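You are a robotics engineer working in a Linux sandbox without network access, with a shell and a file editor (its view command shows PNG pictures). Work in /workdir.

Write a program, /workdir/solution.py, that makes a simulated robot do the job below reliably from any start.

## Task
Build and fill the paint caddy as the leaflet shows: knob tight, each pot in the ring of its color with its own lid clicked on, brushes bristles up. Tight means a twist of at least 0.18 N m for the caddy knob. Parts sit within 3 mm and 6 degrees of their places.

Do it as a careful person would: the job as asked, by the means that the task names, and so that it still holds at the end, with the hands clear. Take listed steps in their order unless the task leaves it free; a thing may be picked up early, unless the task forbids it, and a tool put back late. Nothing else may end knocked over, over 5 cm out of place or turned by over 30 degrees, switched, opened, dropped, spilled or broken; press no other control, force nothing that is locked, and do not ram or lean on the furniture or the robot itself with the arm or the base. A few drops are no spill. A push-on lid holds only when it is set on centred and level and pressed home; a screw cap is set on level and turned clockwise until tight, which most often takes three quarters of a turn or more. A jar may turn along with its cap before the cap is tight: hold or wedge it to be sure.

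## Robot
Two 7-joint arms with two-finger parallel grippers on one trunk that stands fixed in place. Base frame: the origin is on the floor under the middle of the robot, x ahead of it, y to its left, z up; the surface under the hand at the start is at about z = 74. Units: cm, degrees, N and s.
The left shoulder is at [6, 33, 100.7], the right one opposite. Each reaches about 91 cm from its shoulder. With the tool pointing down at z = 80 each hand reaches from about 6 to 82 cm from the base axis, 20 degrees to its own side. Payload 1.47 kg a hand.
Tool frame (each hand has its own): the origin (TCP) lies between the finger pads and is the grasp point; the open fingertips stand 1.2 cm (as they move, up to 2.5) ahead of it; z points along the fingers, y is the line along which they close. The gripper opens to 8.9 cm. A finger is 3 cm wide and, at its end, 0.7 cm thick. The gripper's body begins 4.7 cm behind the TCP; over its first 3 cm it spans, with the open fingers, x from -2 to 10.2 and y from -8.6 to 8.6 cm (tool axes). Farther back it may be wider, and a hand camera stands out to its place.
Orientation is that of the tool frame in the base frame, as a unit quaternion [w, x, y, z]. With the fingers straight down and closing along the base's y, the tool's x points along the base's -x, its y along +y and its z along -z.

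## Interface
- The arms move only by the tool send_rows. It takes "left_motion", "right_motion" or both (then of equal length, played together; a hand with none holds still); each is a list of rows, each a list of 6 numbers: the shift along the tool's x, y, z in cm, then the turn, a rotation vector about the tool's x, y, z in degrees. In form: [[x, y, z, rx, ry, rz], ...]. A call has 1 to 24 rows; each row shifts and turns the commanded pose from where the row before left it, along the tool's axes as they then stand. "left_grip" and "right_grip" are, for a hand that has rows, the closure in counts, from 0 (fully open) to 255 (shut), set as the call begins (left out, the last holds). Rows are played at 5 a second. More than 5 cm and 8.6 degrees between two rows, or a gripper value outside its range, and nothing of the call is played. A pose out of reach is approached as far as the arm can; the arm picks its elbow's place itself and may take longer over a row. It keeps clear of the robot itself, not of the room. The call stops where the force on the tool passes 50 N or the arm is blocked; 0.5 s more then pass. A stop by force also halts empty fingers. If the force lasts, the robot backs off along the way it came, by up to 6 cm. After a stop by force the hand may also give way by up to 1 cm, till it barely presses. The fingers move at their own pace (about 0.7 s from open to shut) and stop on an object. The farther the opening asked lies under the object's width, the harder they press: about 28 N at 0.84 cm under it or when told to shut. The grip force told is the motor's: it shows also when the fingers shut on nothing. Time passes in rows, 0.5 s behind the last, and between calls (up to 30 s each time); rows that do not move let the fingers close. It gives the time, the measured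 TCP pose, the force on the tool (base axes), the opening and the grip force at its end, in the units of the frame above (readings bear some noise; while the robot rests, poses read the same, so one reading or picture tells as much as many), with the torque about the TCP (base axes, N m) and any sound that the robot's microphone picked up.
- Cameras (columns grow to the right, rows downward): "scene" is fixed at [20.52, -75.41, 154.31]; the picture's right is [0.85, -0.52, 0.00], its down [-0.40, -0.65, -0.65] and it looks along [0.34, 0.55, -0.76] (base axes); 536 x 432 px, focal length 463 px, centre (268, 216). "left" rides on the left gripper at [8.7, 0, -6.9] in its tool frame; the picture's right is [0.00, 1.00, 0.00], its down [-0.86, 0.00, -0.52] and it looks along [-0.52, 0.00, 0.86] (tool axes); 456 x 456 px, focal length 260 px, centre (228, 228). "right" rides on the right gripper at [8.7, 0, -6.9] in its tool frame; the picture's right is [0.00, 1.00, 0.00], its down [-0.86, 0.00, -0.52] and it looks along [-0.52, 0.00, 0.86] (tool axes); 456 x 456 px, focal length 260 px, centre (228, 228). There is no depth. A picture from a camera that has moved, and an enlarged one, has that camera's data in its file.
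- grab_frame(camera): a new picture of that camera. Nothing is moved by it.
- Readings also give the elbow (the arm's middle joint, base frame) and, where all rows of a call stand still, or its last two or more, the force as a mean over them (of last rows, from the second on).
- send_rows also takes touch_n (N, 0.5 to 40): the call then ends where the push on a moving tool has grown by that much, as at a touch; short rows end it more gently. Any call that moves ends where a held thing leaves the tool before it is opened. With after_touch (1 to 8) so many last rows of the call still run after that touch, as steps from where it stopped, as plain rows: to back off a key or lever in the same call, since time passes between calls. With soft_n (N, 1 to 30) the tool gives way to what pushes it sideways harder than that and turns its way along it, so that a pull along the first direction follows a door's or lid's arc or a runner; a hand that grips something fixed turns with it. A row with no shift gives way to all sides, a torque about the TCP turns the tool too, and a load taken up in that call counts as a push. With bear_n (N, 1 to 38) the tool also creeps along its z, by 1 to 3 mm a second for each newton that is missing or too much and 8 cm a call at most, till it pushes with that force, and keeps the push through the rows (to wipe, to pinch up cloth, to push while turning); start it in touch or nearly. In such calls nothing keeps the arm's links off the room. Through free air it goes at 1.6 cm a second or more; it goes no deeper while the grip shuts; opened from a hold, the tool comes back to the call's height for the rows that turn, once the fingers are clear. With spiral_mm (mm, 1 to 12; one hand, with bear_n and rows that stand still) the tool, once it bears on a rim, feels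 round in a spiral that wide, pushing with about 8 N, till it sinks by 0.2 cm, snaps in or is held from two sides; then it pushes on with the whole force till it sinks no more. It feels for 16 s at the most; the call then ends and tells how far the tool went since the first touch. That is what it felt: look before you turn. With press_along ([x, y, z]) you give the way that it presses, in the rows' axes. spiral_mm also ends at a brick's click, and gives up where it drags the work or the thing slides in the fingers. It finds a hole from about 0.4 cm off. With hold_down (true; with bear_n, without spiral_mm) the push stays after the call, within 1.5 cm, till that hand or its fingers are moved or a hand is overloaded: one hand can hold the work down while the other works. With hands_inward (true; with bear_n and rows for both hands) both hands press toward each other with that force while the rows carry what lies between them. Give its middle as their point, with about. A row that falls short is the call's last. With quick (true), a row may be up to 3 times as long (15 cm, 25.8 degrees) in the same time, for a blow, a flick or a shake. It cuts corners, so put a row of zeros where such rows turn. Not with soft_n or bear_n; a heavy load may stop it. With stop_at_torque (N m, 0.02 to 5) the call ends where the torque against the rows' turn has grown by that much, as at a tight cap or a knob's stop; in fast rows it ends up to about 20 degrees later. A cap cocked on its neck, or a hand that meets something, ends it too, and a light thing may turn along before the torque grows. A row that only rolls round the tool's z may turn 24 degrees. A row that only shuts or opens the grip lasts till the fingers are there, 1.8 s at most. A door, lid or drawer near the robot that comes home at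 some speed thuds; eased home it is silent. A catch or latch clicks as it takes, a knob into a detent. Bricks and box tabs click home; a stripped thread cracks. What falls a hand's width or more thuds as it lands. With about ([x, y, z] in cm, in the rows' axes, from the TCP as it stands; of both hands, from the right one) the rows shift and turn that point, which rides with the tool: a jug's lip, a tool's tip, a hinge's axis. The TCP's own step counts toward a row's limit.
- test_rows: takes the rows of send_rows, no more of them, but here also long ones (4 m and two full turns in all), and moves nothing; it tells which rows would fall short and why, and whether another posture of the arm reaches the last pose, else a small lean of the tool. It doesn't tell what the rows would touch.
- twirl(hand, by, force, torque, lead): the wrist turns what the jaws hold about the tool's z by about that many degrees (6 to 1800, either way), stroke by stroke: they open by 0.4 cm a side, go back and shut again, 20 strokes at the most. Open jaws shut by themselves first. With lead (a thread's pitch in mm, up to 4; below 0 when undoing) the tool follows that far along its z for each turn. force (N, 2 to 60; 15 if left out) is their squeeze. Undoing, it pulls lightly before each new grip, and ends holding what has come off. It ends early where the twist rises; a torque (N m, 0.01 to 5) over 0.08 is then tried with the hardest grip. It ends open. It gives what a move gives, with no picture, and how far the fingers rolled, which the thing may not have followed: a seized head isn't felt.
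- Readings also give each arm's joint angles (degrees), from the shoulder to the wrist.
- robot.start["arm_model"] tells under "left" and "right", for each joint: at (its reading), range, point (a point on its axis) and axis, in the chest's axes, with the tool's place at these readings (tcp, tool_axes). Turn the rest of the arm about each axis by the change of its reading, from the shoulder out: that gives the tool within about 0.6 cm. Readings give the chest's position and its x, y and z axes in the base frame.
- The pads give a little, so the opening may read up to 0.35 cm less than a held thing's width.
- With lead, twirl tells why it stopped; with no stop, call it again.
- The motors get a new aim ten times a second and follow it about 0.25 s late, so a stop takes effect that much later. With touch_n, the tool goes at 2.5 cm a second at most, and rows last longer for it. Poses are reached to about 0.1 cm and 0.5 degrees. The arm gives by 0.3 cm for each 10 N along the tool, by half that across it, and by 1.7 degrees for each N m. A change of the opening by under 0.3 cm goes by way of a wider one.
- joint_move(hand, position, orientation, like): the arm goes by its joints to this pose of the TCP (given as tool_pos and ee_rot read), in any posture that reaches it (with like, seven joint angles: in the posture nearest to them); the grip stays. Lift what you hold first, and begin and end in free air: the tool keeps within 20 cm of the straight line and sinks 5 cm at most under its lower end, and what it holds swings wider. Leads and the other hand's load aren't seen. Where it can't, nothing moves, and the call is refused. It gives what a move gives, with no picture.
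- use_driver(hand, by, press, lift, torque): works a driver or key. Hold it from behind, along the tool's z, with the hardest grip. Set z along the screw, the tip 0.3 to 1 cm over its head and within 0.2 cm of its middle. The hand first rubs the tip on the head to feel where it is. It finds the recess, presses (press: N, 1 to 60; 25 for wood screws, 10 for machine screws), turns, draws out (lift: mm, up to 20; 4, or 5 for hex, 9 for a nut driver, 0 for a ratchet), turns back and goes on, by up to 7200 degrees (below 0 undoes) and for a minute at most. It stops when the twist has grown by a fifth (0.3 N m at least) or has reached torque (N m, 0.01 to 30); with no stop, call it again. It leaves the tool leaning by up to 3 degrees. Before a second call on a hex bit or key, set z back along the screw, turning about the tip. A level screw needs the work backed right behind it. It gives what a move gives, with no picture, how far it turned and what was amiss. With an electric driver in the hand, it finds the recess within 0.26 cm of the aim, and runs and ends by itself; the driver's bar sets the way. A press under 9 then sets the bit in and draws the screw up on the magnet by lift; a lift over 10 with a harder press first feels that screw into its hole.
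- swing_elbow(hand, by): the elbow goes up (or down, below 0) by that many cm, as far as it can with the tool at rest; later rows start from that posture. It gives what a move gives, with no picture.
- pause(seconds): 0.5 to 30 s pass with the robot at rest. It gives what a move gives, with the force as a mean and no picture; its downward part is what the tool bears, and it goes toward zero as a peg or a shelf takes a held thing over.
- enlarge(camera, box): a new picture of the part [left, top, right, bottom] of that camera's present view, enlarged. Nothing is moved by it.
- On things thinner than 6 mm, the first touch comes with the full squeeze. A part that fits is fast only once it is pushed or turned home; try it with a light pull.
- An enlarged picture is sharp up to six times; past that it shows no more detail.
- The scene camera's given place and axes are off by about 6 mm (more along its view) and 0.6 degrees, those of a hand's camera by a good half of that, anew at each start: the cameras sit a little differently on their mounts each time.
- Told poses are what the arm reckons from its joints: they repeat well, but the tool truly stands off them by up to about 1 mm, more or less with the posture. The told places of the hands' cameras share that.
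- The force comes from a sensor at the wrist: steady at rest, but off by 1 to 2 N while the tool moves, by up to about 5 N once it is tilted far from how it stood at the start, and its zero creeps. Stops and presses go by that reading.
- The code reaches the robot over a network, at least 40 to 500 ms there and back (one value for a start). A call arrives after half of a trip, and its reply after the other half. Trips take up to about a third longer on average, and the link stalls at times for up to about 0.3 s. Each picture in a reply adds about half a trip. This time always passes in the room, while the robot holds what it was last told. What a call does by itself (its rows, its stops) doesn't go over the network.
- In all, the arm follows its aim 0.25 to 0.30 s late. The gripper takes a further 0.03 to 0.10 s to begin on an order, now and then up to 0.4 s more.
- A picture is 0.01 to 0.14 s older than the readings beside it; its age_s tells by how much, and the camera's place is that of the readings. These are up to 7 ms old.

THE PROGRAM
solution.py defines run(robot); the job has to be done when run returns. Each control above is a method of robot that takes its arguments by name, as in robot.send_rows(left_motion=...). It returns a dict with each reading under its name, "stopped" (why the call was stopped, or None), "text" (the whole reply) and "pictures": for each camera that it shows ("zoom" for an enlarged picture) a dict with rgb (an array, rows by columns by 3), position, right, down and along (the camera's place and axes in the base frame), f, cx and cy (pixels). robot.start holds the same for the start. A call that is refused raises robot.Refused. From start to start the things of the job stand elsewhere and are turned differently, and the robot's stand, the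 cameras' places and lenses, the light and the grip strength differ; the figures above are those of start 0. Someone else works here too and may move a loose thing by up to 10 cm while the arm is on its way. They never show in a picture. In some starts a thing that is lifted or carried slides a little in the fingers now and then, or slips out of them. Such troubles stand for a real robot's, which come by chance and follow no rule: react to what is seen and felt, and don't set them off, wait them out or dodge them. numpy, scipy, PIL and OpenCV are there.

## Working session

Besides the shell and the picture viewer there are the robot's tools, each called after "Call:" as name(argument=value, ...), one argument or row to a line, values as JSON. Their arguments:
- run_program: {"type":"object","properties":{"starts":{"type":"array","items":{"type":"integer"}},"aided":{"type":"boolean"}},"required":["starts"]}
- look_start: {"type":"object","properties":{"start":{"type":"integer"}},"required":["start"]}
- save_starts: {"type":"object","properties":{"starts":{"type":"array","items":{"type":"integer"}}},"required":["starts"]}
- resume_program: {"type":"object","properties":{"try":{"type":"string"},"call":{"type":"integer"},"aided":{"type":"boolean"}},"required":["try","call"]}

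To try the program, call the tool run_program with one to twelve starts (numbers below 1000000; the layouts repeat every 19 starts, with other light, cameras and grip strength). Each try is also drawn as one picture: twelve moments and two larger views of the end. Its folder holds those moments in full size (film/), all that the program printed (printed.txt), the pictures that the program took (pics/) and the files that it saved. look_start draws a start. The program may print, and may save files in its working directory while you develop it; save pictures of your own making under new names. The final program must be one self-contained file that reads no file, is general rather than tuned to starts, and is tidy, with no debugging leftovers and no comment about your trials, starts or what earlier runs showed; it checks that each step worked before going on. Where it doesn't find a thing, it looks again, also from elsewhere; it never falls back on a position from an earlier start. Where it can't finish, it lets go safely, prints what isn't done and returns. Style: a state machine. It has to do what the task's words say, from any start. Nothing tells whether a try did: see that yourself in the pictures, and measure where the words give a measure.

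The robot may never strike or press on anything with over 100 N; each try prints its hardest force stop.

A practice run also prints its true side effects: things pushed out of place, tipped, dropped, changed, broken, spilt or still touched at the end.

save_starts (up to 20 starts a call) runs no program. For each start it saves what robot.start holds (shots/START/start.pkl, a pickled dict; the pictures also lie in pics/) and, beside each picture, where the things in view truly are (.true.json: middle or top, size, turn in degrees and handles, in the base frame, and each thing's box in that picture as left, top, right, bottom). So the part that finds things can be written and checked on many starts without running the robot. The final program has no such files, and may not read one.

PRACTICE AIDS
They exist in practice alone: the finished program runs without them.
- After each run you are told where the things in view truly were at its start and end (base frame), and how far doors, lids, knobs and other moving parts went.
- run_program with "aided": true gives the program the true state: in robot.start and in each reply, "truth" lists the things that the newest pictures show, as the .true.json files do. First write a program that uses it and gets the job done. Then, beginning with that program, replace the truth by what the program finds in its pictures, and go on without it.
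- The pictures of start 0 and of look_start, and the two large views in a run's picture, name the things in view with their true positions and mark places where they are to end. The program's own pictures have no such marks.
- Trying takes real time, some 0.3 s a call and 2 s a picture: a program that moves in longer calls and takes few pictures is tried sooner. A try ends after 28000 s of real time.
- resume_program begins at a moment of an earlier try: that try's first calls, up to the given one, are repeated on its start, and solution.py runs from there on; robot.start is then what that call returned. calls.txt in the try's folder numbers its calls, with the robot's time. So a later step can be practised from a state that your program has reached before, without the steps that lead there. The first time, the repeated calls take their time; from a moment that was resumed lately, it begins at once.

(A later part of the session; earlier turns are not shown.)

```bash
cd /workdir && cat src/a_geometry.py
```

```text
"""Builds and fills the paint caddy with two arms, guided by the hand cameras.

Lengths are in cm and angles in degrees. A pose is a 4 x 4 matrix in the robot's base frame; the
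origin of a part is the middle of its underside and its z is its axis.
"""
import colorsys
import itertools
from dataclasses import dataclass, replace
from enum import Enum, auto
from functools import cached_property, lru_cache, partial

import cv2
import numpy as np
from scipy.ndimage import maximum_filter
from scipy.optimize import least_squares
from scipy.spatial import ConvexHull
from scipy.spatial.transform import Rotation

TABLE = 74.0
X, Y, Z = np.eye(3)


# --------------------------------------------------------------------------------------- poses

def rot(vector):
    """Rotation matrix (or matrices) of a rotation vector in degrees."""
    return Rotation.from_rotvec(np.asarray(vector, float), degrees=True).as_matrix()


def turn_of(matrix):
    return Rotation.from_matrix(matrix[:3, :3]).as_rotvec(degrees=True)


def pose(position=(0, 0, 0), axes=np.eye(3)):
    result = np.eye(4)
    result[:3, :3], result[:3, 3] = axes, position
    return result


def standing(x, y, yaw=0.0, z=TABLE):
    return pose((x, y, z), rot(Z * yaw))


def inverse(frame):
    return pose(-frame[:3, 3] @ frame[:3, :3], frame[:3, :3].T)


def apply(frame, points):
    return np.asarray(points, float) @ frame[:3, :3].T + frame[:3, 3]


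def shifted(frame, shift):
    return pose(frame[:3, 3] + shift, frame[:3, :3])


def wrap(angle, period=360.0):
    return (angle + period / 2) % period - period / 2


def bearing(vector):
    return float(np.degrees(np.arctan2(vector[1], vector[0])))


def heading(angle):
    return np.array([np.cos(np.radians(angle)), np.sin(np.radians(angle)), 0.0])


def yaw_of(frame):
    return bearing(frame[:3, 0])


def tilt_of(frame):
    return float(np.degrees(np.arccos(np.clip(frame[2, 2], -1, 1))))


def apart(a, b):
    """Level distance between two poses."""
    return float(np.linalg.norm(a[:2, 3] - b[:2, 3]))


def angle_between(a, b):
    return float(np.linalg.norm(turn_of(inverse(a) @ b)))


def attitude(yaw, lean=0.0):
    """Tool axes: fingers down, camera towards yaw, fingers swung towards the camera's side by lean."""
    return rot(Z * yaw) @ rot(-Y * lean) @ np.diag([1.0, -1.0, -1.0])


def spread(low, high, step):
    """Evenly spaced values that cover low to high, at most step apart."""
    return np.linspace(low, high, int(np.ceil((high - low) / step - 1e-9)) + 1)


# -------------------------------------------------------------------------------------- shapes

class Shape:
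    """What a thing fills and which edges it shows, in its own frame.

    solids: upright cones (x, y, foot z, foot radius, top z, top radius).
    circles: level edges (x, y, z, radius). lines: straight edges (start, end).
    face: height of the circles by which the thing is spotted from above.
    period: the least turn about its axis that leaves it as it was, 0 for a round thing.
    reversible: whether it is the same upside down. sides: the solids whose flanks show, if not all.
    """

    def __init__(self, solids=(), circles=(), lines=(), face=None, period=0, reversible=False, spacing=0.3, sides=None):
        self.solids = np.array(solids, float).reshape(-1, 6)
        self.sides = self.solids if sides is None else np.array(sides, float).reshape(-1, 6)
        self.face, self.period, self.reversible, self.spacing = face, period, reversible, spacing
        points, tangents = [np.zeros((0, 3))], [np.zeros((0, 3))]
        for x, y, z, radius in circles:
            count = int(np.clip(2 * np.pi * radius / spacing, 20, 120))
            out = np.array([heading(a) for a in np.arange(count) * 360 / count])
            points.append((x, y, z) + radius * out)
            tangents.append(np.cross(Z, out))
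        for start, end in np.array(lines, float).reshape(-1, 2, 3):
            points.append(self.along(start, end))
            tangents.append(np.tile((end - start) / np.linalg.norm(end - start), (len(points[-1]), 1)))
        self.points, self.tangents = np.vstack(points), np.vstack(tangents)
        self.height = max(self.solids[:, 4].max(initial=0), face or 0)
        self.radius = (np.hypot(*self.solids[:, :2].T) + self.solids[:, [3, 5]].max(1)).max(initial=0)
        self.middle, self.size = Z * self.height / 2, np.hypot(self.radius, self.height / 2)

    def along(self, start, end):
        count = max(2, int(np.linalg.norm(end - start) / self.spacing))
        return start + np.outer((np.arange(count) + 0.5) / count, end - start)

    def outline(self, eye):
        """Points and tangents of the edges and flanks that show from eye."""
        points, tangents = [self.points], [self.tangents]
        for x, y, z0, r0, z1, r1 in self.sides:
            towards = eye[:2] - (x, y)
            distance = np.linalg.norm(towards)
            if distance > 1.5 * max(r0, r1):
                swing = np.degrees(np.arccos(max(r0, r1) / distance))
                for side in (heading(bearing(towards) + swing), heading(bearing(towards) - swing)):
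                    start, end = (x, y, z0) + r0 * side, (x, y, z1) + r1 * side
                    points.append(self.along(start, end))
                    tangents.append(np.tile((end - start) / np.linalg.norm(end - start), (len(points[-1]), 1)))
        points, tangents = np.vstack(points), np.vstack(tangents)
        shown = ~self.hides(points, eye, -0.04)
        return points[shown], tangents[shown]

    def hides(self, points, eye, grown):
        """Which points lie behind the solids, grown by so much, as seen from eye."""
        x, y, z0, r0, z1, r1 = self.solids.T
        ray = eye - points
        rise = np.where(abs(ray[:, 2:]) < 1e-6, 1e-6, ray[:, 2:])
        ends = (z0 - grown - points[:, 2:]) / rise, (z1 + grown - points[:, 2:]) / rise
        first, last = np.maximum(np.minimum(*ends), 0), np.minimum(np.maximum(*ends), 1)
        dx, dy = points[:, :1] - x, points[:, 1:2] - y
        nearest = -(dx * ray[:, :1] + dy * ray[:, 1:2]) / (ray[:, :1] ** 2 + ray[:, 1:2] ** 2 + 1e-9)
        t = np.clip(nearest, first, last)
        gap = np.hypot(dx + t * ray[:, :1], dy + t * ray[:, 1:2])
        return ((first < last) & (gap < np.minimum(r0, r1) + grown)).any(1)

    def distance(self, points):
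        """How far each point keeps from the solids, which are taken down to the table."""
        x, y, _, r0, top, r1 = self.solids.T
        aside = np.hypot(points[:, :1] - x, points[:, 1:2] - y) - np.maximum(r0, r1)
        above = points[:, 2:] - top
        return np.where((aside > 0) & (above > 0), np.hypot(aside, above), np.maximum(aside, above)).min(1)

    @cached_property
    def skin(self):
        """Points all over the solids."""
        rings = [(x, y, z, max(r0, r1)) for x, y, z0, r0, z1, r1 in self.solids for z in spread(z0, z1, 1.0)]
        rings += [(x, y, z, r0 / 2) for x, y, z0, r0, z1, _ in self.solids if r0 > 1.2 for z in (z0, z1)]
        return np.array([(x, y, z) + radius * heading(a) for x, y, z, radius in rings for a in range(0, 360, 30)])

    @cached_property
    def symmetries(self):
        """The turns that leave it as it was."""
        spins = [standing(0, 0, yaw, 0) for yaw in np.arange(0, 360, self.period or 7.5)]
        return spins + [self.flip @ spin for spin in spins if self.reversible]

    @property
    def flip(self):
        """The turn that stands it on its head."""
        return pose(Z * self.height, rot(Y * 180))


class Block(Shape):
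    """A convex thing that stands on the table, given by its corners and the edges that it shows."""

    def __init__(self, corners, lines, **traits):
        super().__init__(lines=lines, **traits)
        corners = np.array(corners, float)
        planes = np.unique(ConvexHull(corners).equations.round(6), axis=0)
        self.planes = planes[planes[:, 2] > -0.99]
        self.height, self.radius = corners[:, 2].max(), np.hypot(*corners[:, :2].T).max()

    def gaps(self, points):
        return points @ self.planes[:, :3].T + self.planes[:, 3]

    def distance(self, points):
        return self.gaps(points).max(1)

    def hides(self, points, eye, grown):
        rates = (eye - points) @ self.planes[:, :3].T + 1e-9
        crossings = (grown - self.gaps(points)) / rates
        return np.where(rates < 0, crossings, 0).max(1).clip(0) < np.where(rates > 0, crossings, 1).min(1).clip(max=1)


def rod(z0, z1, radius, x=0.0, y=0.0):
    return x, y, z0, radius, z1, radius


def rims(*pairs, x=0.0, y=0.0):
    return [(x, y, z, radius) for z, radius in pairs]


def corners_of(half_x, half_y, z):
    return [(x * half_x, y * half_y, z) for x, y in ((1, 1), (-1, 1), (-1, -1), (1, -1))]


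def rectangle(half_x, half_y, z):
    corners = corners_of(half_x, half_y, z)
    return list(zip(corners, corners[1:] + corners[:1]))


def tube(radius, height):
    edges = rims(*[pair for z, inward in ((0, 0.08), (height, -0.08)) for pair in ((z, radius), (z, 0.84), (z + inward, 0.755))])
    return Shape([rod(0.06, height - 0.06, radius)], edges, face=height, reversible=True)


HUES = {"red": 355, "orange": 24, "yellow": 51, "green": 130, "blue": 221, "purple": 273}
RINGS = {colour: 7.3 * heading(-90 + 60 * k)[:2] for k, colour in enumerate(HUES)}
SOCKETS = [3.2 * heading(45 + 90 * k)[:2] for k in range(4)]
DECK, RING_TOP, SOCKET_TOP, POST_TOP, STUD_TOP = 1.8, 3.0, 2.8, 12.6, 14.0
RACK_FLOOR, RACK_TOP, RACK_HOLES = 0.6, 4.5, (-8.25, -2.75, 2.75, 8.25)

BASE = Shape(
    [rod(0, 1.63, 10.2), rod(DECK, POST_TOP, 0.65), rod(POST_TOP, STUD_TOP, 0.3)]
    + [rod(DECK, RING_TOP, 2.25, x, y) for x, y in RINGS.values()]
    + [rod(DECK, SOCKET_TOP, 0.98, x, y) for x, y in SOCKETS],
    rims((1.63, 10.2))
    + [c for x, y in RINGS.values() for c in rims((DECK, 2.25), (RING_TOP, 2.25), x=x, y=y)]
    + [c for x, y in SOCKETS for c in rims((DECK, 0.98), (SOCKET_TOP, 0.98), x=x, y=y)],
    face=1.63, period=360, spacing=0.4, sides=())
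HOLDER = Shape(
    [rod(0, 1.8, 1.3)] + [rod(0, 0.6, 1.12, x, y) for x, y in SOCKETS],
    [c for x, y in SOCKETS for c in rims((0, 1.12), (0.7, 1.12), (0.58, 0.72), x=x, y=y)],
    rectangle(1.15, 1.15, 1.8) + rectangle(0.6, 0.6, 1.8), face=0.7, period=90, sides=())
SPACER = tube(1.16, 5.2)
GRIP = tube(1.36, 4.0)
KNOB = Shape([rod(0, 1.4, 1.2), rod(1.4, 2.4, 1.5)], rims((0, 1.2), (1.4, 1.5), (2.4, 1.5)), face=2.4, spacing=0.2)
POT = Shape([rod(0, 3.0, 1.8), rod(3.0, 3.8, 1.72)], rims((0.13, 1.8), (3.03, 1.72), (3.8, 1.72), (3.8, 1.47)), face=3.8)
LID = Shape([rod(0, 1.05, 2.05)], rims((0, 2.05), (0, 1.76), (1.05, 2.05)), face=1.05, spacing=0.25)
BRUSH = Shape(
    [(0, 0, 0, 0.54, 4.0, 0.645), (0, 0, 4.0, 0.645, 11.1, 0.62), (0, 0, 11.1, 0.63, 14.2, 0.56),
     (0, 0, 14.2, 0.55, 15.0, 0.62), (0, 0, 15.0, 0.62, 16.1, 0.46), (0, 0, 16.1, 0.46, 17.1, 0.13)],
    rims((0, 0.54), (11.1, 0.63), (14.2, 0.56), (17.1, 0.13)), spacing=0.5)
RACK = Block(corners_of(11.2, 2.25, 0) + corners_of(11.2, 2.25, RACK_TOP),
             rectangle(11.2, 2.25, 0) + rectangle(11.2, 2.25, RACK_TOP), face=RACK_TOP, period=180, spacing=0.4)
LEAFLET = Block([(x, y, z) for x, z in ((0, 0), (15.5, 27), (20.5, 27), (20.5, 0)) for y in (-21, 21)],
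                [((0, -21, 0), (0, 21, 0))] + [((0, y, 0), (10.9, y, 19)) for y in (-21, 21)], spacing=1.5)


def gaps_to(points, shape, frame):
    """How far each point keeps from a thing and from the room under it."""
    if frame[2, 2] > 0.99:
        return shape.distance(apply(inverse(frame), points))
    return Shape([rod(0, z, 0.15, x, y) for x, y, z in apply(frame, shape.skin)]).distance(points)


def clearance(points, obstacles, enough):
    """How far the points keep from the obstacles, up to enough."""
    least = enough
    for shape, frame in obstacles:
        sine, cosine = np.hypot(*frame[:2, 2]), max(frame[2, 2], 0)
        near = points[points[:, 2] < frame[2, 3] + cosine * shape.height + sine * shape.radius + least]
        near = near[np.hypot(*(near[:, :2] - frame[:2, 3]).T) < shape.radius + sine * shape.height + least]
        if len(near):
            least = min(least, gaps_to(near, shape, frame).min())
    return least


# ------------------------------------------------------------------------------------- gripper

FULL_OPENING = 8.89
PALM = 10                       # the blocks before this one are the fingers
CAMERA = pose((8.7, 0, -6.9), rot(-Y * 31.2) @ rot(Z * 90))


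def fingertip(opening):
    """How far the fingertips stand ahead of the tool's origin."""
    return np.sqrt(5.5 ** 2 - (opening / 2 - 0.9) ** 2) - 3.0


def gripper_blocks(opening):
    """The hand as convex blocks, each given by the corners of its two end faces (tool axes)."""
    half, tip = opening / 2, fingertip(opening)

    def level(x0, x1, y0, y1, z):
        return [(x0, y0, z), (x1, y0, z), (x1, y1, z), (x0, y1, z)]

    def span(x, y0, y1, z):
        return level(-x, x, half + y0, half + y1, tip + z)

    finger = np.array([(span(1.5, 0, 0.7, 0), span(1.5, 0, 0.7, -0.8)),
                       (span(1.5, 0, 1.3, -0.8), span(1.5, 0, 1.3, -3.9)),
                       (span(1.4, 0.3, 1.7, -3.9), span(1.4, 0.3, 3.5, -5.5)),
                       (span(1.4, 0.3, 3.5, -5.5), span(0.9, 0.3, 5.05, -6.7)),
                       (span(0.7, 2.0, 5.05, -6.7), span(0.7, 2.0, 4.6, -9.0))])
    body = np.array([(level(-2.4, 2.4, -5, 5, -4.7), level(-3.7, 3.7, -5, 5, -15.5)),
                     (level(-4.2, 4.2, -5.2, 5.2, -15.5), level(-4.8, 4.8, -5.2, 5.2, -24.7)),
                     (level(-5.5, -3, -1.7, 1.7, -8.1), level(-5.5, -3, -1.7, 1.7, -12)),
                     (level(3.2, 4.2, -0.6, 0.6, -11.4), level(8, 9, -0.6, 0.6, -8.4)),
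                     (level(7.5, 11.3, -1.4, 1.4, -6.5), level(7.5, 11.3, -1.4, 1.4, -10.2))])
    return np.concatenate([finger, finger * (1, -1, 1), body])


@lru_cache(maxsize=None)
def gripper_skin(opening):
    """Points all over the hand, closer together near the fingertips."""
    points = []
    for front, back in gripper_blocks(opening):
        step = 0.7 if front[0, 2] > -4.5 else 1.2 if front[0, 2] > -15 else 2.5
        for t in spread(0, 1, step / np.linalg.norm(front - back, axis=1).max()):
            a, b, _, d = front + t * (back - front)
            for u, v in itertools.product(spread(0, 1, step / np.linalg.norm(b - a)),
                                          spread(0, 1, step / np.linalg.norm(d - a))):
                if t == 0 or u in (0, 1) or v in (0, 1):
                    points.append(a + u * (b - a) + v * (d - a))
    return np.array(points)
```

```bash
cd /workdir && cat src/d_bench.py src/f_hand.py
```

```text
# ------------------------------------------------------------------------- what is on the table

WIDE_GAP, NARROW_GAP = 1.6, 1.0         # how much wider than a part the jaws are opened


@dataclass(eq=False)
class Thing:
    """Its place is given on its carrier, if it has one, and is None while it is not known."""
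    shape: Shape
    place: np.ndarray = None
    carrier: "Thing" = None

    @property
    def pose(self):
        return self.place if self.carrier is None else self.carrier.pose @ self.place

    @property
    def top(self):
        return apply(self.pose, self.shape.skin)[:, 2].max()

    def put(self, frame):
        self.place = frame if self.carrier is None else inverse(self.carrier.pose) @ frame

    def bounds(self, margin=0.0):
        """Points round the thing, to aim a camera at."""
        radius = self.shape.radius + margin
        return apply(self.pose, np.vstack([circle(0, radius), circle(self.shape.height if radius < 8 else 2, radius)]))


@dataclass(eq=False)
class Part(Thing):
    kind: Kind = None
    colour: str = None
    fast: bool = False          # screwed tight or clicked on
    fallen: bool = False        # it may be anywhere and any way up
    on_head: bool = False
    last_seen: np.ndarray = None
    setbacks: tuple = ()        # the poses of the tool at which something went wrong with it
    attempts: int = 0           # how often it was looked for or reached for

    def __str__(self):
        return f"{self.colour} {self.kind.name}"

    @property
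    def width(self):
        """How wide it is where it is gripped."""
        return (self.kind.upturned if self.on_head else self.kind).width

    @property
    def gape(self):
        """How wide the jaws are opened to take it."""
        return self.width + (NARROW_GAP if self.fallen else WIDE_GAP)

    def lose(self, near, fallen=True):
        self.place, self.carrier, self.last_seen, self.fallen = None, None, on_table(near)[:3, 3], fallen


class Bench:
    """What is known of the things on the table."""

    def __init__(self):
        self.base, self.rack, self.leaflet = Thing(BASE), Thing(RACK), Thing(LEAFLET)
        colours = {SPACERS: ["grey"], HOLDERS: ["black"], GRIPS: ["brown"], KNOBS: ["gold"], POTS: HUES, LIDS: HUES}
        self.parts = [Part(kind.shape, kind=kind, colour=colour) for kind in colours for colour in colours[kind]]
        self.holes = [pose((x, 0, RACK_FLOOR)) for x in RACK_HOLES]
        self.parts += [Part(BRUSH, hole, self.rack, BRUSHES, "teal") for hole in self.holes]

    def obstacles(self, *left_out):
        things = [self.base, self.rack, self.leaflet, *self.parts]
        return [(thing.shape, thing.pose) for thing in things if thing.place is not None and thing not in left_out]

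    def loose(self):
        """The parts that stand upright on the table."""
        return [part for part in self.parts if part.carrier is None and not part.fallen and part.kind is not BRUSHES]

    def seated(self):
        return [part for part in self.parts if part.carrier is self.base]

    def missing(self):
        """The parts that are not yet on the base, in the leaflet's order."""
        return [part for part in self.parts if part.carrier is not self.base]

    def vacant(self, part, carrier, places):
        """Those of the places on a carrier that no other part of this one's kind takes up."""
        taken = [other.place for other in self.parts
                 if other.carrier is carrier and other.kind is part.kind and other is not part]
        return [place for place in places if all(apart(place, other) > 1 for other in taken)]

    def seats(self, part):
        """The places on the base that are open to a part. A brush's sockets come farthest first."""
        spots = SOCKETS if part.kind is BRUSHES else [RINGS.get(part.colour, (0, 0))]
        seats = self.vacant(part, self.base, [pose((*spot, part.kind.seat)) for spot in spots])
        return sorted(seats, key=lambda seat: -apart(self.base.pose @ seat, standing(0, self.rack.pose[1, 3])))

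    def berths(self, part):
        """Pairs of a carrier and an open place on it that is made for the part."""
        holes = self.vacant(part, self.rack, self.holes if part.kind is BRUSHES else [])
        return [(self.base, seat) for seat in self.seats(part)] + [(self.rack, hole) for hole in holes]

    def settle(self, part, frame):
        """Takes note of where a lost part was found: in a berth, upright on the table or otherwise."""
        if part.shape.reversible and tilt_of(frame) > 90:
            frame = frame @ part.shape.flip
        part.on_head = tilt_of(frame) > 120 and part.kind.under is not None
        for carrier, place in self.berths(part) if part.fast or part.kind not in (KNOBS, LIDS) else ():
            if part.kind.is_home(inverse(carrier.pose @ place) @ frame):
                part.carrier, part.place, part.fallen = carrier, place, False
                return
        if not part.shape.period:
            frame = pose(frame[:3, 3], rot(Z * bearing(frame[:3, 2])) @ rot(Y * tilt_of(frame)))
        air = apply(frame, part.shape.skin)[:, 2].min() - TABLE
        part.fast, part.fallen = False, tilt_of(frame) > 8 or air > 0.5
        if part.fallen:
            part.place = shifted(frame, -Z * air) if air < 0.3 else frame
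        else:
            part.place = standing(*frame[:2, 3], yaw_of(frame) if part.shape.period else 0)

    def follow_rack(self, views):
        """Takes note if the pictures show that the rack was moved."""
        match, before = best_of(find_rack, views), yaw_of(self.rack.pose)
        if match and apart(match.pose, self.rack.pose) > 1.5:
            self.rack.place = standing(*match.pose[:2, 3], before + wrap(yaw_of(match.pose) - before, 180))

    def trace(self, part, views, around, reach, hunches=()):
        """The pose of a lost part within reach of a point, from pictures from several sides, or None."""
        if len(views) < 2:
            return None
        berths = [carrier.pose @ place for carrier, place in self.berths(part)]
        hunches = [*hunches, *(shifted(berth, Z * rise) for berth in berths for rise in np.arange(0, 10, 0.4))]
        if part.kind in LOOSE_KINDS:
            hunches += [found.pose for view in views for found in sightings(view, [part.kind], self.obstacles())]
        return Finder(views, part.kind, part.colour, self.obstacles(), around, reach).best(berths, hunches)

    def note(self, views):
        """Brings the places of the loose parts up to date with these pictures."""
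        loose = self.loose()
        kinds, fixtures = [k for k in LOOSE_KINDS if any(part.kind is k for part in loose)], self.obstacles(*loose)
        groups = []
        for sighting in sorted((s for view in views for s in sightings(view, kinds, fixtures)), key=lambda s: -s.weight):
            for group in groups:
                if (group.kind, group.colour) == (sighting.kind, sighting.colour) and apart(group.pose, sighting.pose) < 2:
                    group.weight += sighting.weight
                    break
            else:
                groups.append(sighting)
        unseen = {(part.kind, part.colour): part for part in loose}
        for group in sorted(groups, key=lambda g: -g.weight):
            part = unseen.get((group.kind, group.colour))
            if part is None or part.place is not None and apart(part.place, group.pose) > 13:
                continue
            if all(other is part or other.place is None or
                   apart(other.place, group.pose) > min(other.shape.radius + part.shape.radius, 4.5) for other in loose):
                part.place = group.pose
                del unseen[group.kind, group.colour]


# ------------------------------------------------------------------------------ moving a hand

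class Trouble(Exception):
    """A step did not work."""


class BaseMoved(Trouble):
    """The base is not where it was last seen."""


class Hand(Arm):
    """One arm of the robot with its gripper and camera."""
    STILL = [0.0] * 6

    def __init__(self, robot, name):
        super().__init__(1 if name == "left" else -1)
        self.robot, self.name, self.reply = robot, name, robot.start
        self.lens = robot.start["pictures"][name]
        self.mount_error, self.calibrated, self.heard = np.zeros(6), False, ""
        self.skew = np.eye(4)           # from the told poses of the tool to those that go with the pictures
        self.home = pose((44, 46 * self.side, 108), attitude(18 * self.side))

    def reading(self, name):
        return self.reply[f"{self.name}_{name}"]

    @property
    def told(self):
        w, x, y, z = self.reading("ee_rot")
        return pose(self.reading("tool_pos"), Rotation.from_quat((x, y, z, w)).as_matrix())

    @property
    def tool(self):
        return self.skew @ self.told

    @property
    def opening(self):
        return self.reading("opening")

    @property
    def elbow_swing(self):
        """How far the elbow has wandered from the top of its arc."""
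        return abs(self.reading("joint angles")[2])

    @property
    def wrist_flipped(self):
        return abs(self.reading("joint angles")[4]) > 115 or self.reading("joint angles")[5] < 0

    def is_at(self, goal, within, turned):
        return np.linalg.norm(self.tool[:3, 3] - goal[:3, 3]) < within and angle_between(self.tool, goal) < turned

    def send(self, rows, opening=None, **options):
        """Plays the rows and returns why they were stopped, if they were."""
        if opening is not None:
            options[f"{self.name}_grip"] = int(np.clip(round(255 * (1 - opening / FULL_OPENING)), 0, 255))
        for first in range(0, len(rows), 24):
            self.reply = self.robot.send_rows(**{f"{self.name}_motion": rows[first:first + 24]}, **options)
            self.heard += "".join(line for line in self.reply["text"].splitlines() if line.startswith("heard"))
            if self.reply["stopped"]:
                return self.reply["stopped"]
        return None

    def rows_through(self, poses, step=3.0):
        rows, last = [], self.tool
        for goal in poses:
            shift, turn = goal[:3, 3] - last[:3, 3], turn_of(inverse(last) @ goal)
            count = int(max(np.linalg.norm(shift) / step, np.linalg.norm(turn) / 8)) + 1
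            rows += [[*(shift @ last[:3, :3] @ rot(turn * k / count) / count).tolist(), *(turn / count).tolist()]
                     for k in range(count)]
            last = goal
        return rows

    def move(self, *poses, opening=None, step=3.0):
        """Goes through the poses in free air and comes to rest at the last."""
        stopped = self.send(self.rows_through(poses, step) + [self.STILL] * 2, opening)
        if not stopped and not self.is_at(poses[-1], 0.3, 1.0):
            stopped = self.send(self.rows_through(poses[-1:], step) + [self.STILL] * 2)
        if stopped or not self.is_at(poses[-1], 0.6, 2.0):
            raise Trouble(f"the {self.name} hand did not get where it was sent ({stopped or 'it fell short'})")

    def feel(self, poses, force):
        """Goes through the poses, one to a row, and tells whether a touch ended that."""
        return bool(self.send(self.rows_through(poses) + [self.STILL], touch_n=force))

    def rise(self, by):
        if by > 0:
            self.move(self.drawn_in(shifted(self.tool, Z * by)))

    def swing_in(self, goal, opening=None):
        """Swings from hanging beside a level pose to a little short of it."""
        self.move(goal @ pose(-Z * 7), opening=opening)

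    def swing_out(self):
        """Draws back from a level pose, if it is in one, and lets the fingers point down."""
        if self.tool[2, 2] > -0.3:
            back = self.tool @ pose(-Z * 7)
            self.move(back, back, hanging(self.tool))

    def set_jaws(self, opening):
        self.send([self.STILL], opening)

    def twirl(self, by, **options):
        """Turns the held thing on a fine thread and returns why that was stopped, if it was."""
        self.reply = self.robot.twirl(hand=self.name, by=by, lead=float(np.sign(by)), **options)
        return self.reply["stopped"]

    def untwist(self):
        """Rolls the hand back from the end of the wrist's range."""
        twist = self.reading("joint angles")[6]
        if abs(twist) > 120:
            self.move(self.tool @ pose(axes=rot(Z * self.side * twist / 2)))

    def raise_elbow(self):
        if self.elbow_swing > 22:
            self.reply = self.robot.swing_elbow(hand=self.name, by=25)

    def unwind(self, goal):
        """Goes to a pose high over the table by the joints, into the posture with the elbow up."""
        x, y, z, w = Rotation.from_matrix(goal[:3, :3]).as_quat().tolist()
        self.reply = self.robot.joint_move(hand=self.name, position=goal[:3, 3].tolist(), orientation=[w, x, y, z],
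                                           like=[22.0 * self.side, 0, 0, 110, 0, 70, 0])
        if not self.is_at(goal, 1.0, 3.0):
            self.move(goal)

    def look(self, points=None, box=None):
        """A new picture: the whole view, a box of it, or the part of it round some points."""
        if points is not None:
            local = apply(inverse(self.tool @ CAMERA), points)
            size = self.lens["rgb"].shape[0]
            pixels = np.clip(self.lens["f"] * local[:, :2] / np.maximum(local[:, 2:], 1) + (self.lens["cx"], self.lens["cy"]), 0, size)
            side = int(np.clip(np.ptp(pixels, axis=0).max() + 24, size / 5, size))
            corner = np.clip((pixels.min(0) + pixels.max(0) - side) / 2, 0, size - side).astype(int).tolist()
            box = [*corner, corner[0] + side, corner[1] + side]
        if box is None:
            picture = self.robot.grab_frame(camera=self.name)["pictures"][self.name]
        else:
            picture = self.robot.enlarge(camera=self.name, box=box)["pictures"]["zoom"]
        view = View(picture, self.opening, self.mount_error)
        self.skew = view.tool @ inverse(self.told)
        return view

    def scan(self):
        """The whole view, and its far corners enlarged."""
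        size = self.lens["rgb"].shape[0]
        side = int(0.61 * size)
        return [self.look(), self.look(box=[0, 0, side, side]), self.look(box=[size - side, 0, size, side])]
```

```bash
cd /workdir && cat src/e_plan.py
```

```text
# ------------------------------------------------------------------------------------ planning

CRUISE = 7.5                            # the least height over the table on the way
MEETING = 30.0                          # the height over the table at which the hands meet
RAKE = 7.0                              # how far a part is drawn out of a tight spot
EASY = 6.0                              # a plan of this cost is good enough


class Arm:
    """The reach and the bulk of one arm; side is 1 for the left and -1 for the right."""
    FLANGE, WRIST_OFFSET, WRIST_RADIUS = 24.7, 7.6, 4.7
    UPPER_ARM, FOREARM, ELBOW_CRANK, STRETCH = 29.77, 35.1, 12.7, 64.8

    def __init__(self, side):
        self.side, self.shoulder = side, np.array([6.0, 33.0 * side, 100.7])

    def wrist(self, tool):
        """Where the wrist is, and by how much the camera is rolled from pointing away from the shoulder."""
        roll = bearing((tool[:3, 3] - self.shoulder) @ tool[:3, :3])
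        return apply(tool, -self.WRIST_OFFSET * heading(roll) - self.FLANGE * Z), roll

    def bend(self, tool, wrist):
        """By how much the hand is bent from the forearm, and how far round from the downward way."""
        out = wrist - self.shoulder
        span, level = np.linalg.norm(out), heading(bearing(out))
        cosine = (self.FOREARM ** 2 + span ** 2 - self.UPPER_ARM ** 2) / (2 * self.FOREARM * span)
        dip = np.arccos(min(cosine, 1)) + np.radians(self.ELBOW_CRANK) - np.arcsin(out[2] / span)
        ahead, down = np.cos(dip) * level - np.sin(dip) * Z, -np.sin(dip) * level - np.cos(dip) * Z
        along, under, aside = tool[:3, 2] @ np.column_stack([ahead, down, heading(bearing(out) + 90)])
        return bearing((along, np.hypot(under, aside))), abs(bearing((under, aside)))

    def strain(self, tool):
        """0 for an easy pose, growing towards the arm's limits and infinite beyond them."""
        wrist, roll = self.wrist(tool)
        span, across = np.linalg.norm(wrist - self.shoulder), -self.side * tool[1, 3]
        if not 24 < span < self.STRETCH - 0.4 or abs(roll) > 152 or across > 28:
            return np.inf
        bend, twist = self.bend(tool, wrist)
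        if bend < 4 or twist > 115:
            return np.inf
        return (1.5 / (self.STRETCH - span) + max(35 - span, 0) / 4 + (roll / 150) ** 4 + max(across, 0) / 25
                + max(18 - bend, 0) / 7)

    def drawn_in(self, tool):
        """The pose, shifted on its level towards the shoulder as far as is needed to reach it."""
        out = self.wrist(tool)[0] - self.shoulder
        excess = np.hypot(*out[:2]) - np.sqrt(max((self.STRETCH - 0.5) ** 2 - out[2] ** 2, 0))
        return shifted(tool, -excess * heading(bearing(out))) if excess > 0 else tool

    def body(self, tool, opening):
        """Points on the hand and on the underside of the wrist and the forearm."""
        wrist, roll = self.wrist(tool)
        under = wrist - self.WRIST_RADIUS * Z
        corners = [apply(tool, -4.4 * heading(roll) - 16.5 * Z), wrist + self.WRIST_RADIUS * tool[:3, 2],
                   under, under + 0.4 * (self.shoulder - wrist) + 5.5 * Z]
        profile = np.vstack([np.linspace(a, b, count) for a, b, count in zip(corners, corners[1:], (5, 3, 18))])
        across = np.outer(np.linspace(-10, 10, 15), heading(bearing(self.shoulder - wrist) + 90))
        return np.vstack([apply(tool, gripper_skin(round(opening, 1))), *(profile[:, None] + across)])

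    def sweep(self, start, goal, vias, height):
        """Poses on one level from over start to over goal. The camera never swings past the shoulder."""
        ends = []
        for tool in (start, goal):
            yaw = bearing(tool[:3, 1]) + 90
            lean = bearing((-tool[2, 2], tool[:3, 2] @ heading(yaw)))
            ends.append(np.array([wrap(yaw - bearing(tool[:3, 3] - self.shoulder)), lean]))
        corners = np.array([start[:2, 3], *vias, goal[:2, 3]])
        marks = np.cumsum(np.r_[0, np.linalg.norm(np.diff(corners, axis=0), axis=1) + 1e-6])
        poses = []
        for share in spread(0, 1, 1 / max(marks[-1] / 2.5, *abs(ends[1] - ends[0]) / 6, 1)):
            position = np.array([*(np.interp(share * marks[-1], marks, column) for column in corners.T), height])
            roll, lean = ends[0] + share * (ends[1] - ends[0])
            poses.append(self.drawn_in(pose(position, attitude(bearing(position - self.shoulder) + roll, lean))))
        return poses

    def route(self, start, goal, opening, obstacles, load=np.zeros((0, 3))):
        """A short and roomy way in three legs (up, over, down), or None. load is points in the tool's frame."""
        def room_along(poses):
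            points = [np.vstack([self.body(tool, opening), apply(tool, load)]) for tool in poses]
            return clearance(np.vstack(points), obstacles, 3.5)

        def column(end, height):
            return [self.drawn_in(shifted(end, Z * rise)) for rise in np.linspace(0, height - end[2, 3], 2 + int(abs(height - end[2, 3]) / 2.5))[1:-1]]

        hang = max(-(np.vstack([gripper_skin(round(opening, 1)), load]) @ tool[2, :3]).min() for tool in (start, goal))
        lowest = TABLE + CRUISE + hang
        heights = [*(lowest + np.arange(0, 28, 2.5)), *(z for z in (start[2, 3], goal[2, 3]) if z > lowest)]
        rings = [[end[:2, 3] + 11 * heading(angle)[:2] for angle in range(0, 360, 45)] for end in (start, goal)]
        detours = [[]] + [[via] for via in rings[0] + rings[1]] + [list(pair) for pair in itertools.product(*rings)]
        ways = []
        for vias, height in itertools.product(detours, heights):
            length = np.linalg.norm(np.diff([start[:2, 3], *vias, goal[:2, 3]], axis=0), axis=1).sum()
            climb = abs(height - start[2, 3]) + abs(height - goal[2, 3]) + 0.3 * height
            ways.append((length + 6 * len(vias) + climb, vias, height))
        best, least = None, np.inf
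        for length, vias, height in sorted(ways, key=lambda way: way[0]):
            if length >= least:
                break
            over, up, down = self.sweep(start, goal, vias, height), column(start, height), column(goal, height)
            slanted = [tool for leg, end in ((up, start), (down, goal)) for tool in leg if apart(tool, end) > 0.2]
            easy = [self.strain(tool) < np.inf for tool in over]
            reached = all(easy[1:]) or self.strain(start) == np.inf and easy[-1] and easy == sorted(easy)
            if reached and (not slanted or room_along(slanted) > 0.15):
                room = room_along(over)
                if room > 0.7 and length + 8 * (3.5 / room - 1) < least:
                    best, least = (up + over[:1], over[1:], down[::-1] + [goal]), length + 8 * (3.5 / room - 1)
        return best


def grasps_from_above(kind):
    """Pairs of a cost and the tool's pose in the frame of a part, the plainest grasp first."""
    options = [(lean, 0.0) for lean in (0, 10, -10, 15, 17.5, 20, -20, 22.5, 25, 30, -30, 35, 40, -40, 45, 50)]
    options += [(lean, slide) for lean in (0, 10, -10) for slide in (0.6, -0.6) if kind in (POTS, BRUSHES)]
    grasps = []
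    for lean, slide in options:
        slope, depth, side = np.tan(np.radians(abs(lean))), (kind.high - kind.low) / 2, 1 if lean >= 0 else -1
        overlap = -depth * slope, min(depth / max(slope, 1e-9), 3.0 * np.hypot(1, slope) - depth * slope)
        lowest_corner, axes = np.array([slide - side * np.mean(overlap), 0, kind.low]), attitude(0, lean)
        grasps.append((abs(lean) / 20 + abs(slide), pose(lowest_corner - axes @ (-side * 1.5, 0, fingertip(kind.width)), axes)))
    return sorted(grasps, key=lambda grasp: grasp[0])


def grasps_from_aside(kind):
    """Grasps for a part that lies on its side. By the slanting ones it can be stood up."""
    grasps, length = [], kind.shape.height
    depth = min(kind.width / 2 - 0.18, max(1.0, 4 - length))
    shares = (0.55, 0.72, 0.4, 0.25, 0.85, 0.1) if kind is BRUSHES else (0.55, 0.72, 0.4)
    for lean, share in itertools.product((55, 60, 50, 45, -35, -40, -45, -50, -55, 75, -75, 89, -89), shares):
        side, sine, slope = np.sign(lean), np.sin(np.radians(abs(lean))), np.tan(np.radians(abs(lean)))
        covered = min(depth * slope, 3 / sine - depth / slope) - depth / slope
        far_corner, axes = np.array([side * depth, 0, max(share * length + covered / 2, 3 * sine + 0.25)]), attitude(0, lean)
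        cost = 1 + abs(abs(lean) - 50) / 30 + 3 * abs(share - 0.55)
        grasps.append((cost, pose(far_corner - axes @ (side * 1.5, 0, fingertip(kind.width)), axes)))
    return grasps


def grasps_for(kind, frame):
    """The grasps that may suit a part as it stands or lies, the plainest first."""
    tilt, grasps = tilt_of(frame), []
    if tilt < 60 or kind is HOLDERS and tilt <= 120:
        grasps += grasps_from_above(kind)
    if tilt > 120 and kind.under:
        grasps += [(cost, kind.shape.flip @ grasp) for cost, grasp in grasps_from_above(kind.upturned)]
    elif tilt > 30 and kind is not HOLDERS:
        grasps += grasps_from_aside(kind)
    return sorted(grasps, key=lambda grasp: grasp[0])


def plain_grasp(kind):
    return grasps_from_above(kind)[0][1]


def pressing(point, axes):
    """The tool's pose with these axes whose shut fingers have their tips on point."""
    tips = gripper_skin(0.0) @ axes.T
    return pose(point - tips[tips[:, 2] < tips[:, 2].min() + 0.1].mean(0), axes)


def hanging(tool):
    """The pose with the fingers down from which a hand swings into a level pose."""
    return pose(tool[:3, 3] - 22 * tool[:3, 2], rot(90 * heading(bearing(tool[:3, 2]) + 90)) @ tool[:3, :3])


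def release_height(kind, grasp):
    """How high over the base a part's underside is when it is let go: the palm must stay over the stud."""
    if kind.gates[0] != STUD_TOP:
        return kind.seat
    stud = apply(inverse(grasp), Z * (STUD_TOP - kind.seat))
    return kind.seat + max(0.0, (4.1 + stud[2]) / grasp[2, 2])


@dataclass(eq=False)
class Plan:
    """One move of a part, held with grasp: from start to its place on a carrier, or on the table.

    Without a place it goes to the other hand, which turns it the right way up.
    """
    cost: float
    part: Part
    hand: Arm
    grasp: np.ndarray
    start: np.ndarray = None
    place: np.ndarray = None
    carrier: Thing = None

    @property
    def target(self):
        return Thing(None, self.place, self.carrier).pose

    @property
    def final(self):
        return self.carrier is not None and self.carrier.shape is BASE

    @property
    def seat(self):
        """The height over the table at which the part's underside ends."""
        return 0.0 if self.carrier is None else self.place[2, 3]

    @property
    def gates(self):
        """The heights at which it meets something on its way there."""
        return self.part.kind.gates if self.final else (0.0 if self.carrier is None else RACK_TOP,)


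class Planner:
    """Chooses the hand and the stances for moving one part. Costs at or over a bound count as infinite."""

    def __init__(self, bench, hands, part):
        self.bench, self.hands, self.part, self.kind = bench, hands, part, part.kind
        self.obstacles = bench.obstacles(part)

    def stance(self, hand, grasp, frame, opening, rise, bound=np.inf):
        """The cost of holding the part in frame, with reach to lift it straight by rise, and its best turn."""
        nearby = [(shape, f) for shape, f in self.obstacles if apart(f, frame) < shape.radius + 12]
        face = apply(frame, circle(self.kind.high, self.kind.width / 2))
        options = []
        for turn in self.part.shape.symmetries:
            tool = frame @ turn @ grasp
            if abs(tool[2, 1]) < 0.3 and tool[2, 2] < -0.45:
                shunned = sum(3 * np.exp(-angle_between(bad, tool) / 25) for bad in self.part.setbacks if apart(bad, tool) < 6)
                strain = hand.strain(tool) + 0.5 * hand.strain(shifted(tool, Z * rise))
                options.append((strain + shunned + 10 * abs(tool[2, 1]), tool, turn))
        best = np.inf, None
        for strain, tool, turn in sorted(options, key=lambda option: option[0]):
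            if strain >= min(bound, best[0]):
                break
            body = hand.body(tool, opening)
            room = clearance(body, self.obstacles, 2.0)
            if room > 0.15 and body[:, 2].min() > TABLE + 0.08:
                eye, hidden = (tool @ CAMERA)[:3, 3] + 3 * Z, np.zeros(len(face), bool)
                for shape, f in nearby:
                    hidden |= shape.hides(apply(inverse(f), face), apply(inverse(f), eye), 0)
                cost = strain + (2.0 / room - 1) + 4 * hidden.mean()
                if cost < min(bound, best[0]):
                    best = cost, turn
        return best

    def at(self, hand, grasp, frame, bound=np.inf):
        """The cost of taking the part from frame or setting it there, and frame turned to suit the hand."""
        cost, turn = self.stance(hand, grasp, frame, self.part.gape, 6.0 if self.kind is BRUSHES else 3.0, bound)
        return cost, None if turn is None else frame @ turn

    def on_base(self, hand, grasp, bound=np.inf):
        """The cost of putting the part on the base, and its place there. It may take a later seat at a cost."""
        height, best = release_height(self.kind, grasp), (np.inf, None)
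        for rank, seat in enumerate(self.bench.seats(self.part)):
            frame = shifted(self.bench.base.pose @ seat, Z * (height - self.kind.seat))
            cost, turn = self.stance(hand, grasp, frame, self.kind.width + NARROW_GAP, self.kind.gates[0] + 4.0 - height,
                                     min(bound, best[0]) - 8 * rank)
            if turn is not None:
                best = cost + 8 * rank, seat @ turn
        return best

    def direct(self, frame):
        """The best plan that takes the part from frame straight to its seat, or None."""
        best, bound = None, np.inf
        grasps = [(0.0, plain_grasp(KNOBS))] if self.kind is KNOBS else grasps_for(self.kind, frame)
        for (cost, grasp), hand in itertools.product(grasps, self.hands):
            pick_cost, start = self.at(hand, grasp, frame, bound - cost)
            if start is not None:
                seat_cost, seat = self.on_base(hand, grasp, bound - cost - pick_cost)
                if seat is not None:
                    bound = cost + pick_cost + seat_cost
                    best = Plan(bound, self.part, hand, grasp, start, seat, self.bench.base)
        return best

    def havens(self, tilt):
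        """Roomy places on the table where the part can wait: upright, on its side or on its head."""
        shape, lying = self.part.shape, tilt == 90
        spots = [standing(x, y) for x in np.arange(37, 59, 3.0) for y in np.arange(-45, 46, 3.0)]
        spots.sort(key=lambda spot: 0.07 * apart(spot, standing(46, 0))
                   - clearance(spot[None, :3, 3], self.obstacles, 9 + 4 * lying))
        places = []
        for spot in spots:
            if len(places) < 4 and all(apart(spot, other) > 8 for other in places):
                places.append(spot)
        resting = pose(axes=rot(Y * tilt)) @ pose(-shape.middle)
        resting = shifted(resting, -Z * apply(resting, shape.skin)[:, 2].min()) if tilt else np.eye(4)
        yaws = (45, 135, 225, 315) if lying else (0,)
        places = [spot @ standing(0, 0, yaw, 0) @ resting for spot in places for yaw in yaws]
        return [place for place in places if clearance(apply(place, shape.skin), self.obstacles, 2) > 1]

    def to_haven(self, hand, grasp, place, carrier=None, bound=np.inf):
        frame = Thing(None, place, carrier).pose
        cost, turned = self.at(hand, grasp, frame, bound)
        if turned is None:
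            return None
        return Plan(cost, self.part, hand, grasp, None, place @ inverse(frame) @ turned, carrier)

    def picks(self, frame):
        return [(cost, hand, grasp) for cost, grasp in grasps_for(self.kind, frame) for hand in self.hands]

    def relay(self, frame, tilt, least_way=0.0):
        """The best plan that sets the part down where another hand or grasp can take it on, or None."""
        best, bound = None, np.inf
        for place in self.havens(tilt):
            if best and apart(best.place, place) > 8 + self.part.shape.height * bool(tilt):
                break
            onward = apart(place, frame) >= least_way and (
                self.direct(place) or tilt and self.kind is not BRUSHES and self.relay(place, 0))
            for cost, hand, grasp in self.picks(frame) if onward else ():
                cost += onward.cost + 2
                pick_cost, start = self.at(hand, grasp, frame, bound - cost)
                plan = start is not None and self.to_haven(hand, grasp, place, bound=bound - cost - pick_cost)
                if plan:
                    bound = cost + pick_cost + plan.cost
                    best = replace(plan, cost=bound, start=start)
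        return best

    def meeting(self, giver, grasp):
        """The cost and both tools' poses for handing the part over: level, face to face and with crossed jaws."""
        taker, options = next(hand for hand in self.hands if hand is not giver), []
        for x, yaw in itertools.product((44, 49, 54, 59), (90, -90)):
            taking = pose((x, 0, TABLE + MEETING), attitude(90 * giver.side, 90))
            giving = taking @ inverse(plain_grasp(self.kind)) @ standing(0, 0, yaw, 0) @ grasp
            cost = sum(hand.strain(tool) + hand.strain(hanging(tool)) for hand, tool in ((giver, giving), (taker, taking)))
            if clearance(giver.body(giving, FULL_OPENING), self.obstacles, 3) > 2:
                options.append((cost, giving, taking))
        return min(options, key=lambda option: option[0], default=(np.inf, None, None))

    def turn_over(self, frame):
        """The best plan that takes the part from its head to the other hand, or None."""
        best, bound = None, np.inf
        for cost, hand, grasp in self.picks(frame):
            pick_cost, start = self.at(hand, grasp, frame, bound - cost)
            if start is not None:
                cost += pick_cost + 0.3 * self.meeting(hand, grasp)[0]
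                if cost < bound:
                    best, bound = Plan(cost, self.part, hand, grasp, start), cost
        return best

    def raking(self):
        """A plan that draws the part into the open under the shut fingertips, or None."""
        frame, shape = self.part.pose, self.part.shape
        skin, shares = apply(frame, shape.skin), (0, 0.15, 0.3, 0.5, 0.75, 1)
        ways = [(np.array([clearance(skin + share * way, self.obstacles, 5) for share in shares]), way)
                for way in (RAKE * heading(angle) for angle in range(0, 360, 20))]
        ways = [(5 - rooms.mean(), way) for rooms, way in ways if rooms.min() > min(rooms[0], 0.3) - 0.3 and rooms[-1] > 1.5]
        spots = apply(frame, np.outer((0.5, 0.3, 0.7, 0.1, 0.85)[:5 if self.kind is BRUSHES else 1], Z * shape.height))
        best, bound = None, np.inf
        for (cost, way), spot, hand in itertools.product(sorted(ways, key=lambda way: way[0])[:4], spots, self.hands):
            top = skin[np.hypot(*(skin - spot)[:, :2].T) < 1.6, 2].max(initial=spot[2])
            for yaw, lean in itertools.product(range(0, 360, 30), (0, 20, -20)):
                tool = pressing(np.array([*spot[:2], top]), attitude(yaw, lean))
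                stroke = [shifted(tool, share * way - 0.3 * Z) for share in (0, 0.3, 0.6, 1)]
                total = 2 * cost + abs(lean) / 20 + hand.strain(shifted(tool, Z * 3)) + hand.strain(stroke[-1])
                if total < bound and all(clearance(hand.body(each, 0.0), self.obstacles, 1) > 0.2 for each in stroke):
                    best, bound = Plan(total, self.part, hand, inverse(frame) @ tool, frame, shifted(frame, way)), total
        return best

    def set_aside(self, hand, grasp):
        """A plan that frees the hand of the part that it holds with grasp, or None."""
        places = ((place, None) for tilt in ((90,) if self.kind is BRUSHES else (0, 180, 90)) for place in self.havens(tilt))
        holes = ((hole, carrier) for carrier, hole in self.bench.berths(self.part) if carrier is self.bench.rack)
        return next(filter(None, (self.to_haven(hand, grasp, *haven) for haven in itertools.chain(places, holes))), None)

    def best(self):
        """The best plan for the part, or None. One that is hemmed in as it lies is taken to open ground first."""
        frame, slender = self.part.pose, self.kind is BRUSHES
        if self.part.on_head:
            return self.turn_over(frame)
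        plans = [self.direct(frame)]
        if plans[0] is None or plans[0].cost > EASY and not slender:
            plans.append(self.relay(frame, 90 * slender))
        if not any(plans) and self.part.fallen and not slender:
            plans.append(self.relay(frame, 90))
        return min(filter(None, plans), key=lambda plan: plan.cost, default=None)


def next_plan(bench, hands, parts):
    """A plan for one of these parts. Fallen ones come first, then those whose seats are hardest to reach."""
    def urgency(part):
        seat = bench.base.pose @ bench.seats(part)[0]
        return part.fallen, min(apart(seat, pose(hand.shoulder)) for hand in hands) - 0.01 * apart(seat, part.pose)

    plans = []
    for part in sorted(parts, key=urgency, reverse=True):
        plans.append(Planner(bench, hands, part).best())
        if plans[-1] and (plans[-1].cost <= EASY or part.fallen):
            return plans[-1]
    return min(filter(None, plans), key=lambda plan: plan.cost + 1.5 * plans.index(plan), default=None)


def clearing_plan(bench, hands, part):
    """A plan that takes a near neighbour out of the way of a part, or None."""
    points = apply(part.pose, part.shape.skin)
    gaps = {other: gaps_to(points, other.shape, other.pose).min()
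            for other in bench.loose() if other is not part and other.place is not None}
    neighbours = sorted((other for other, gap in gaps.items() if gap < 9), key=gaps.get)
    return next(filter(None, (Planner(bench, hands, other).relay(other.pose, 0, 8.0) for other in neighbours)), None)
```

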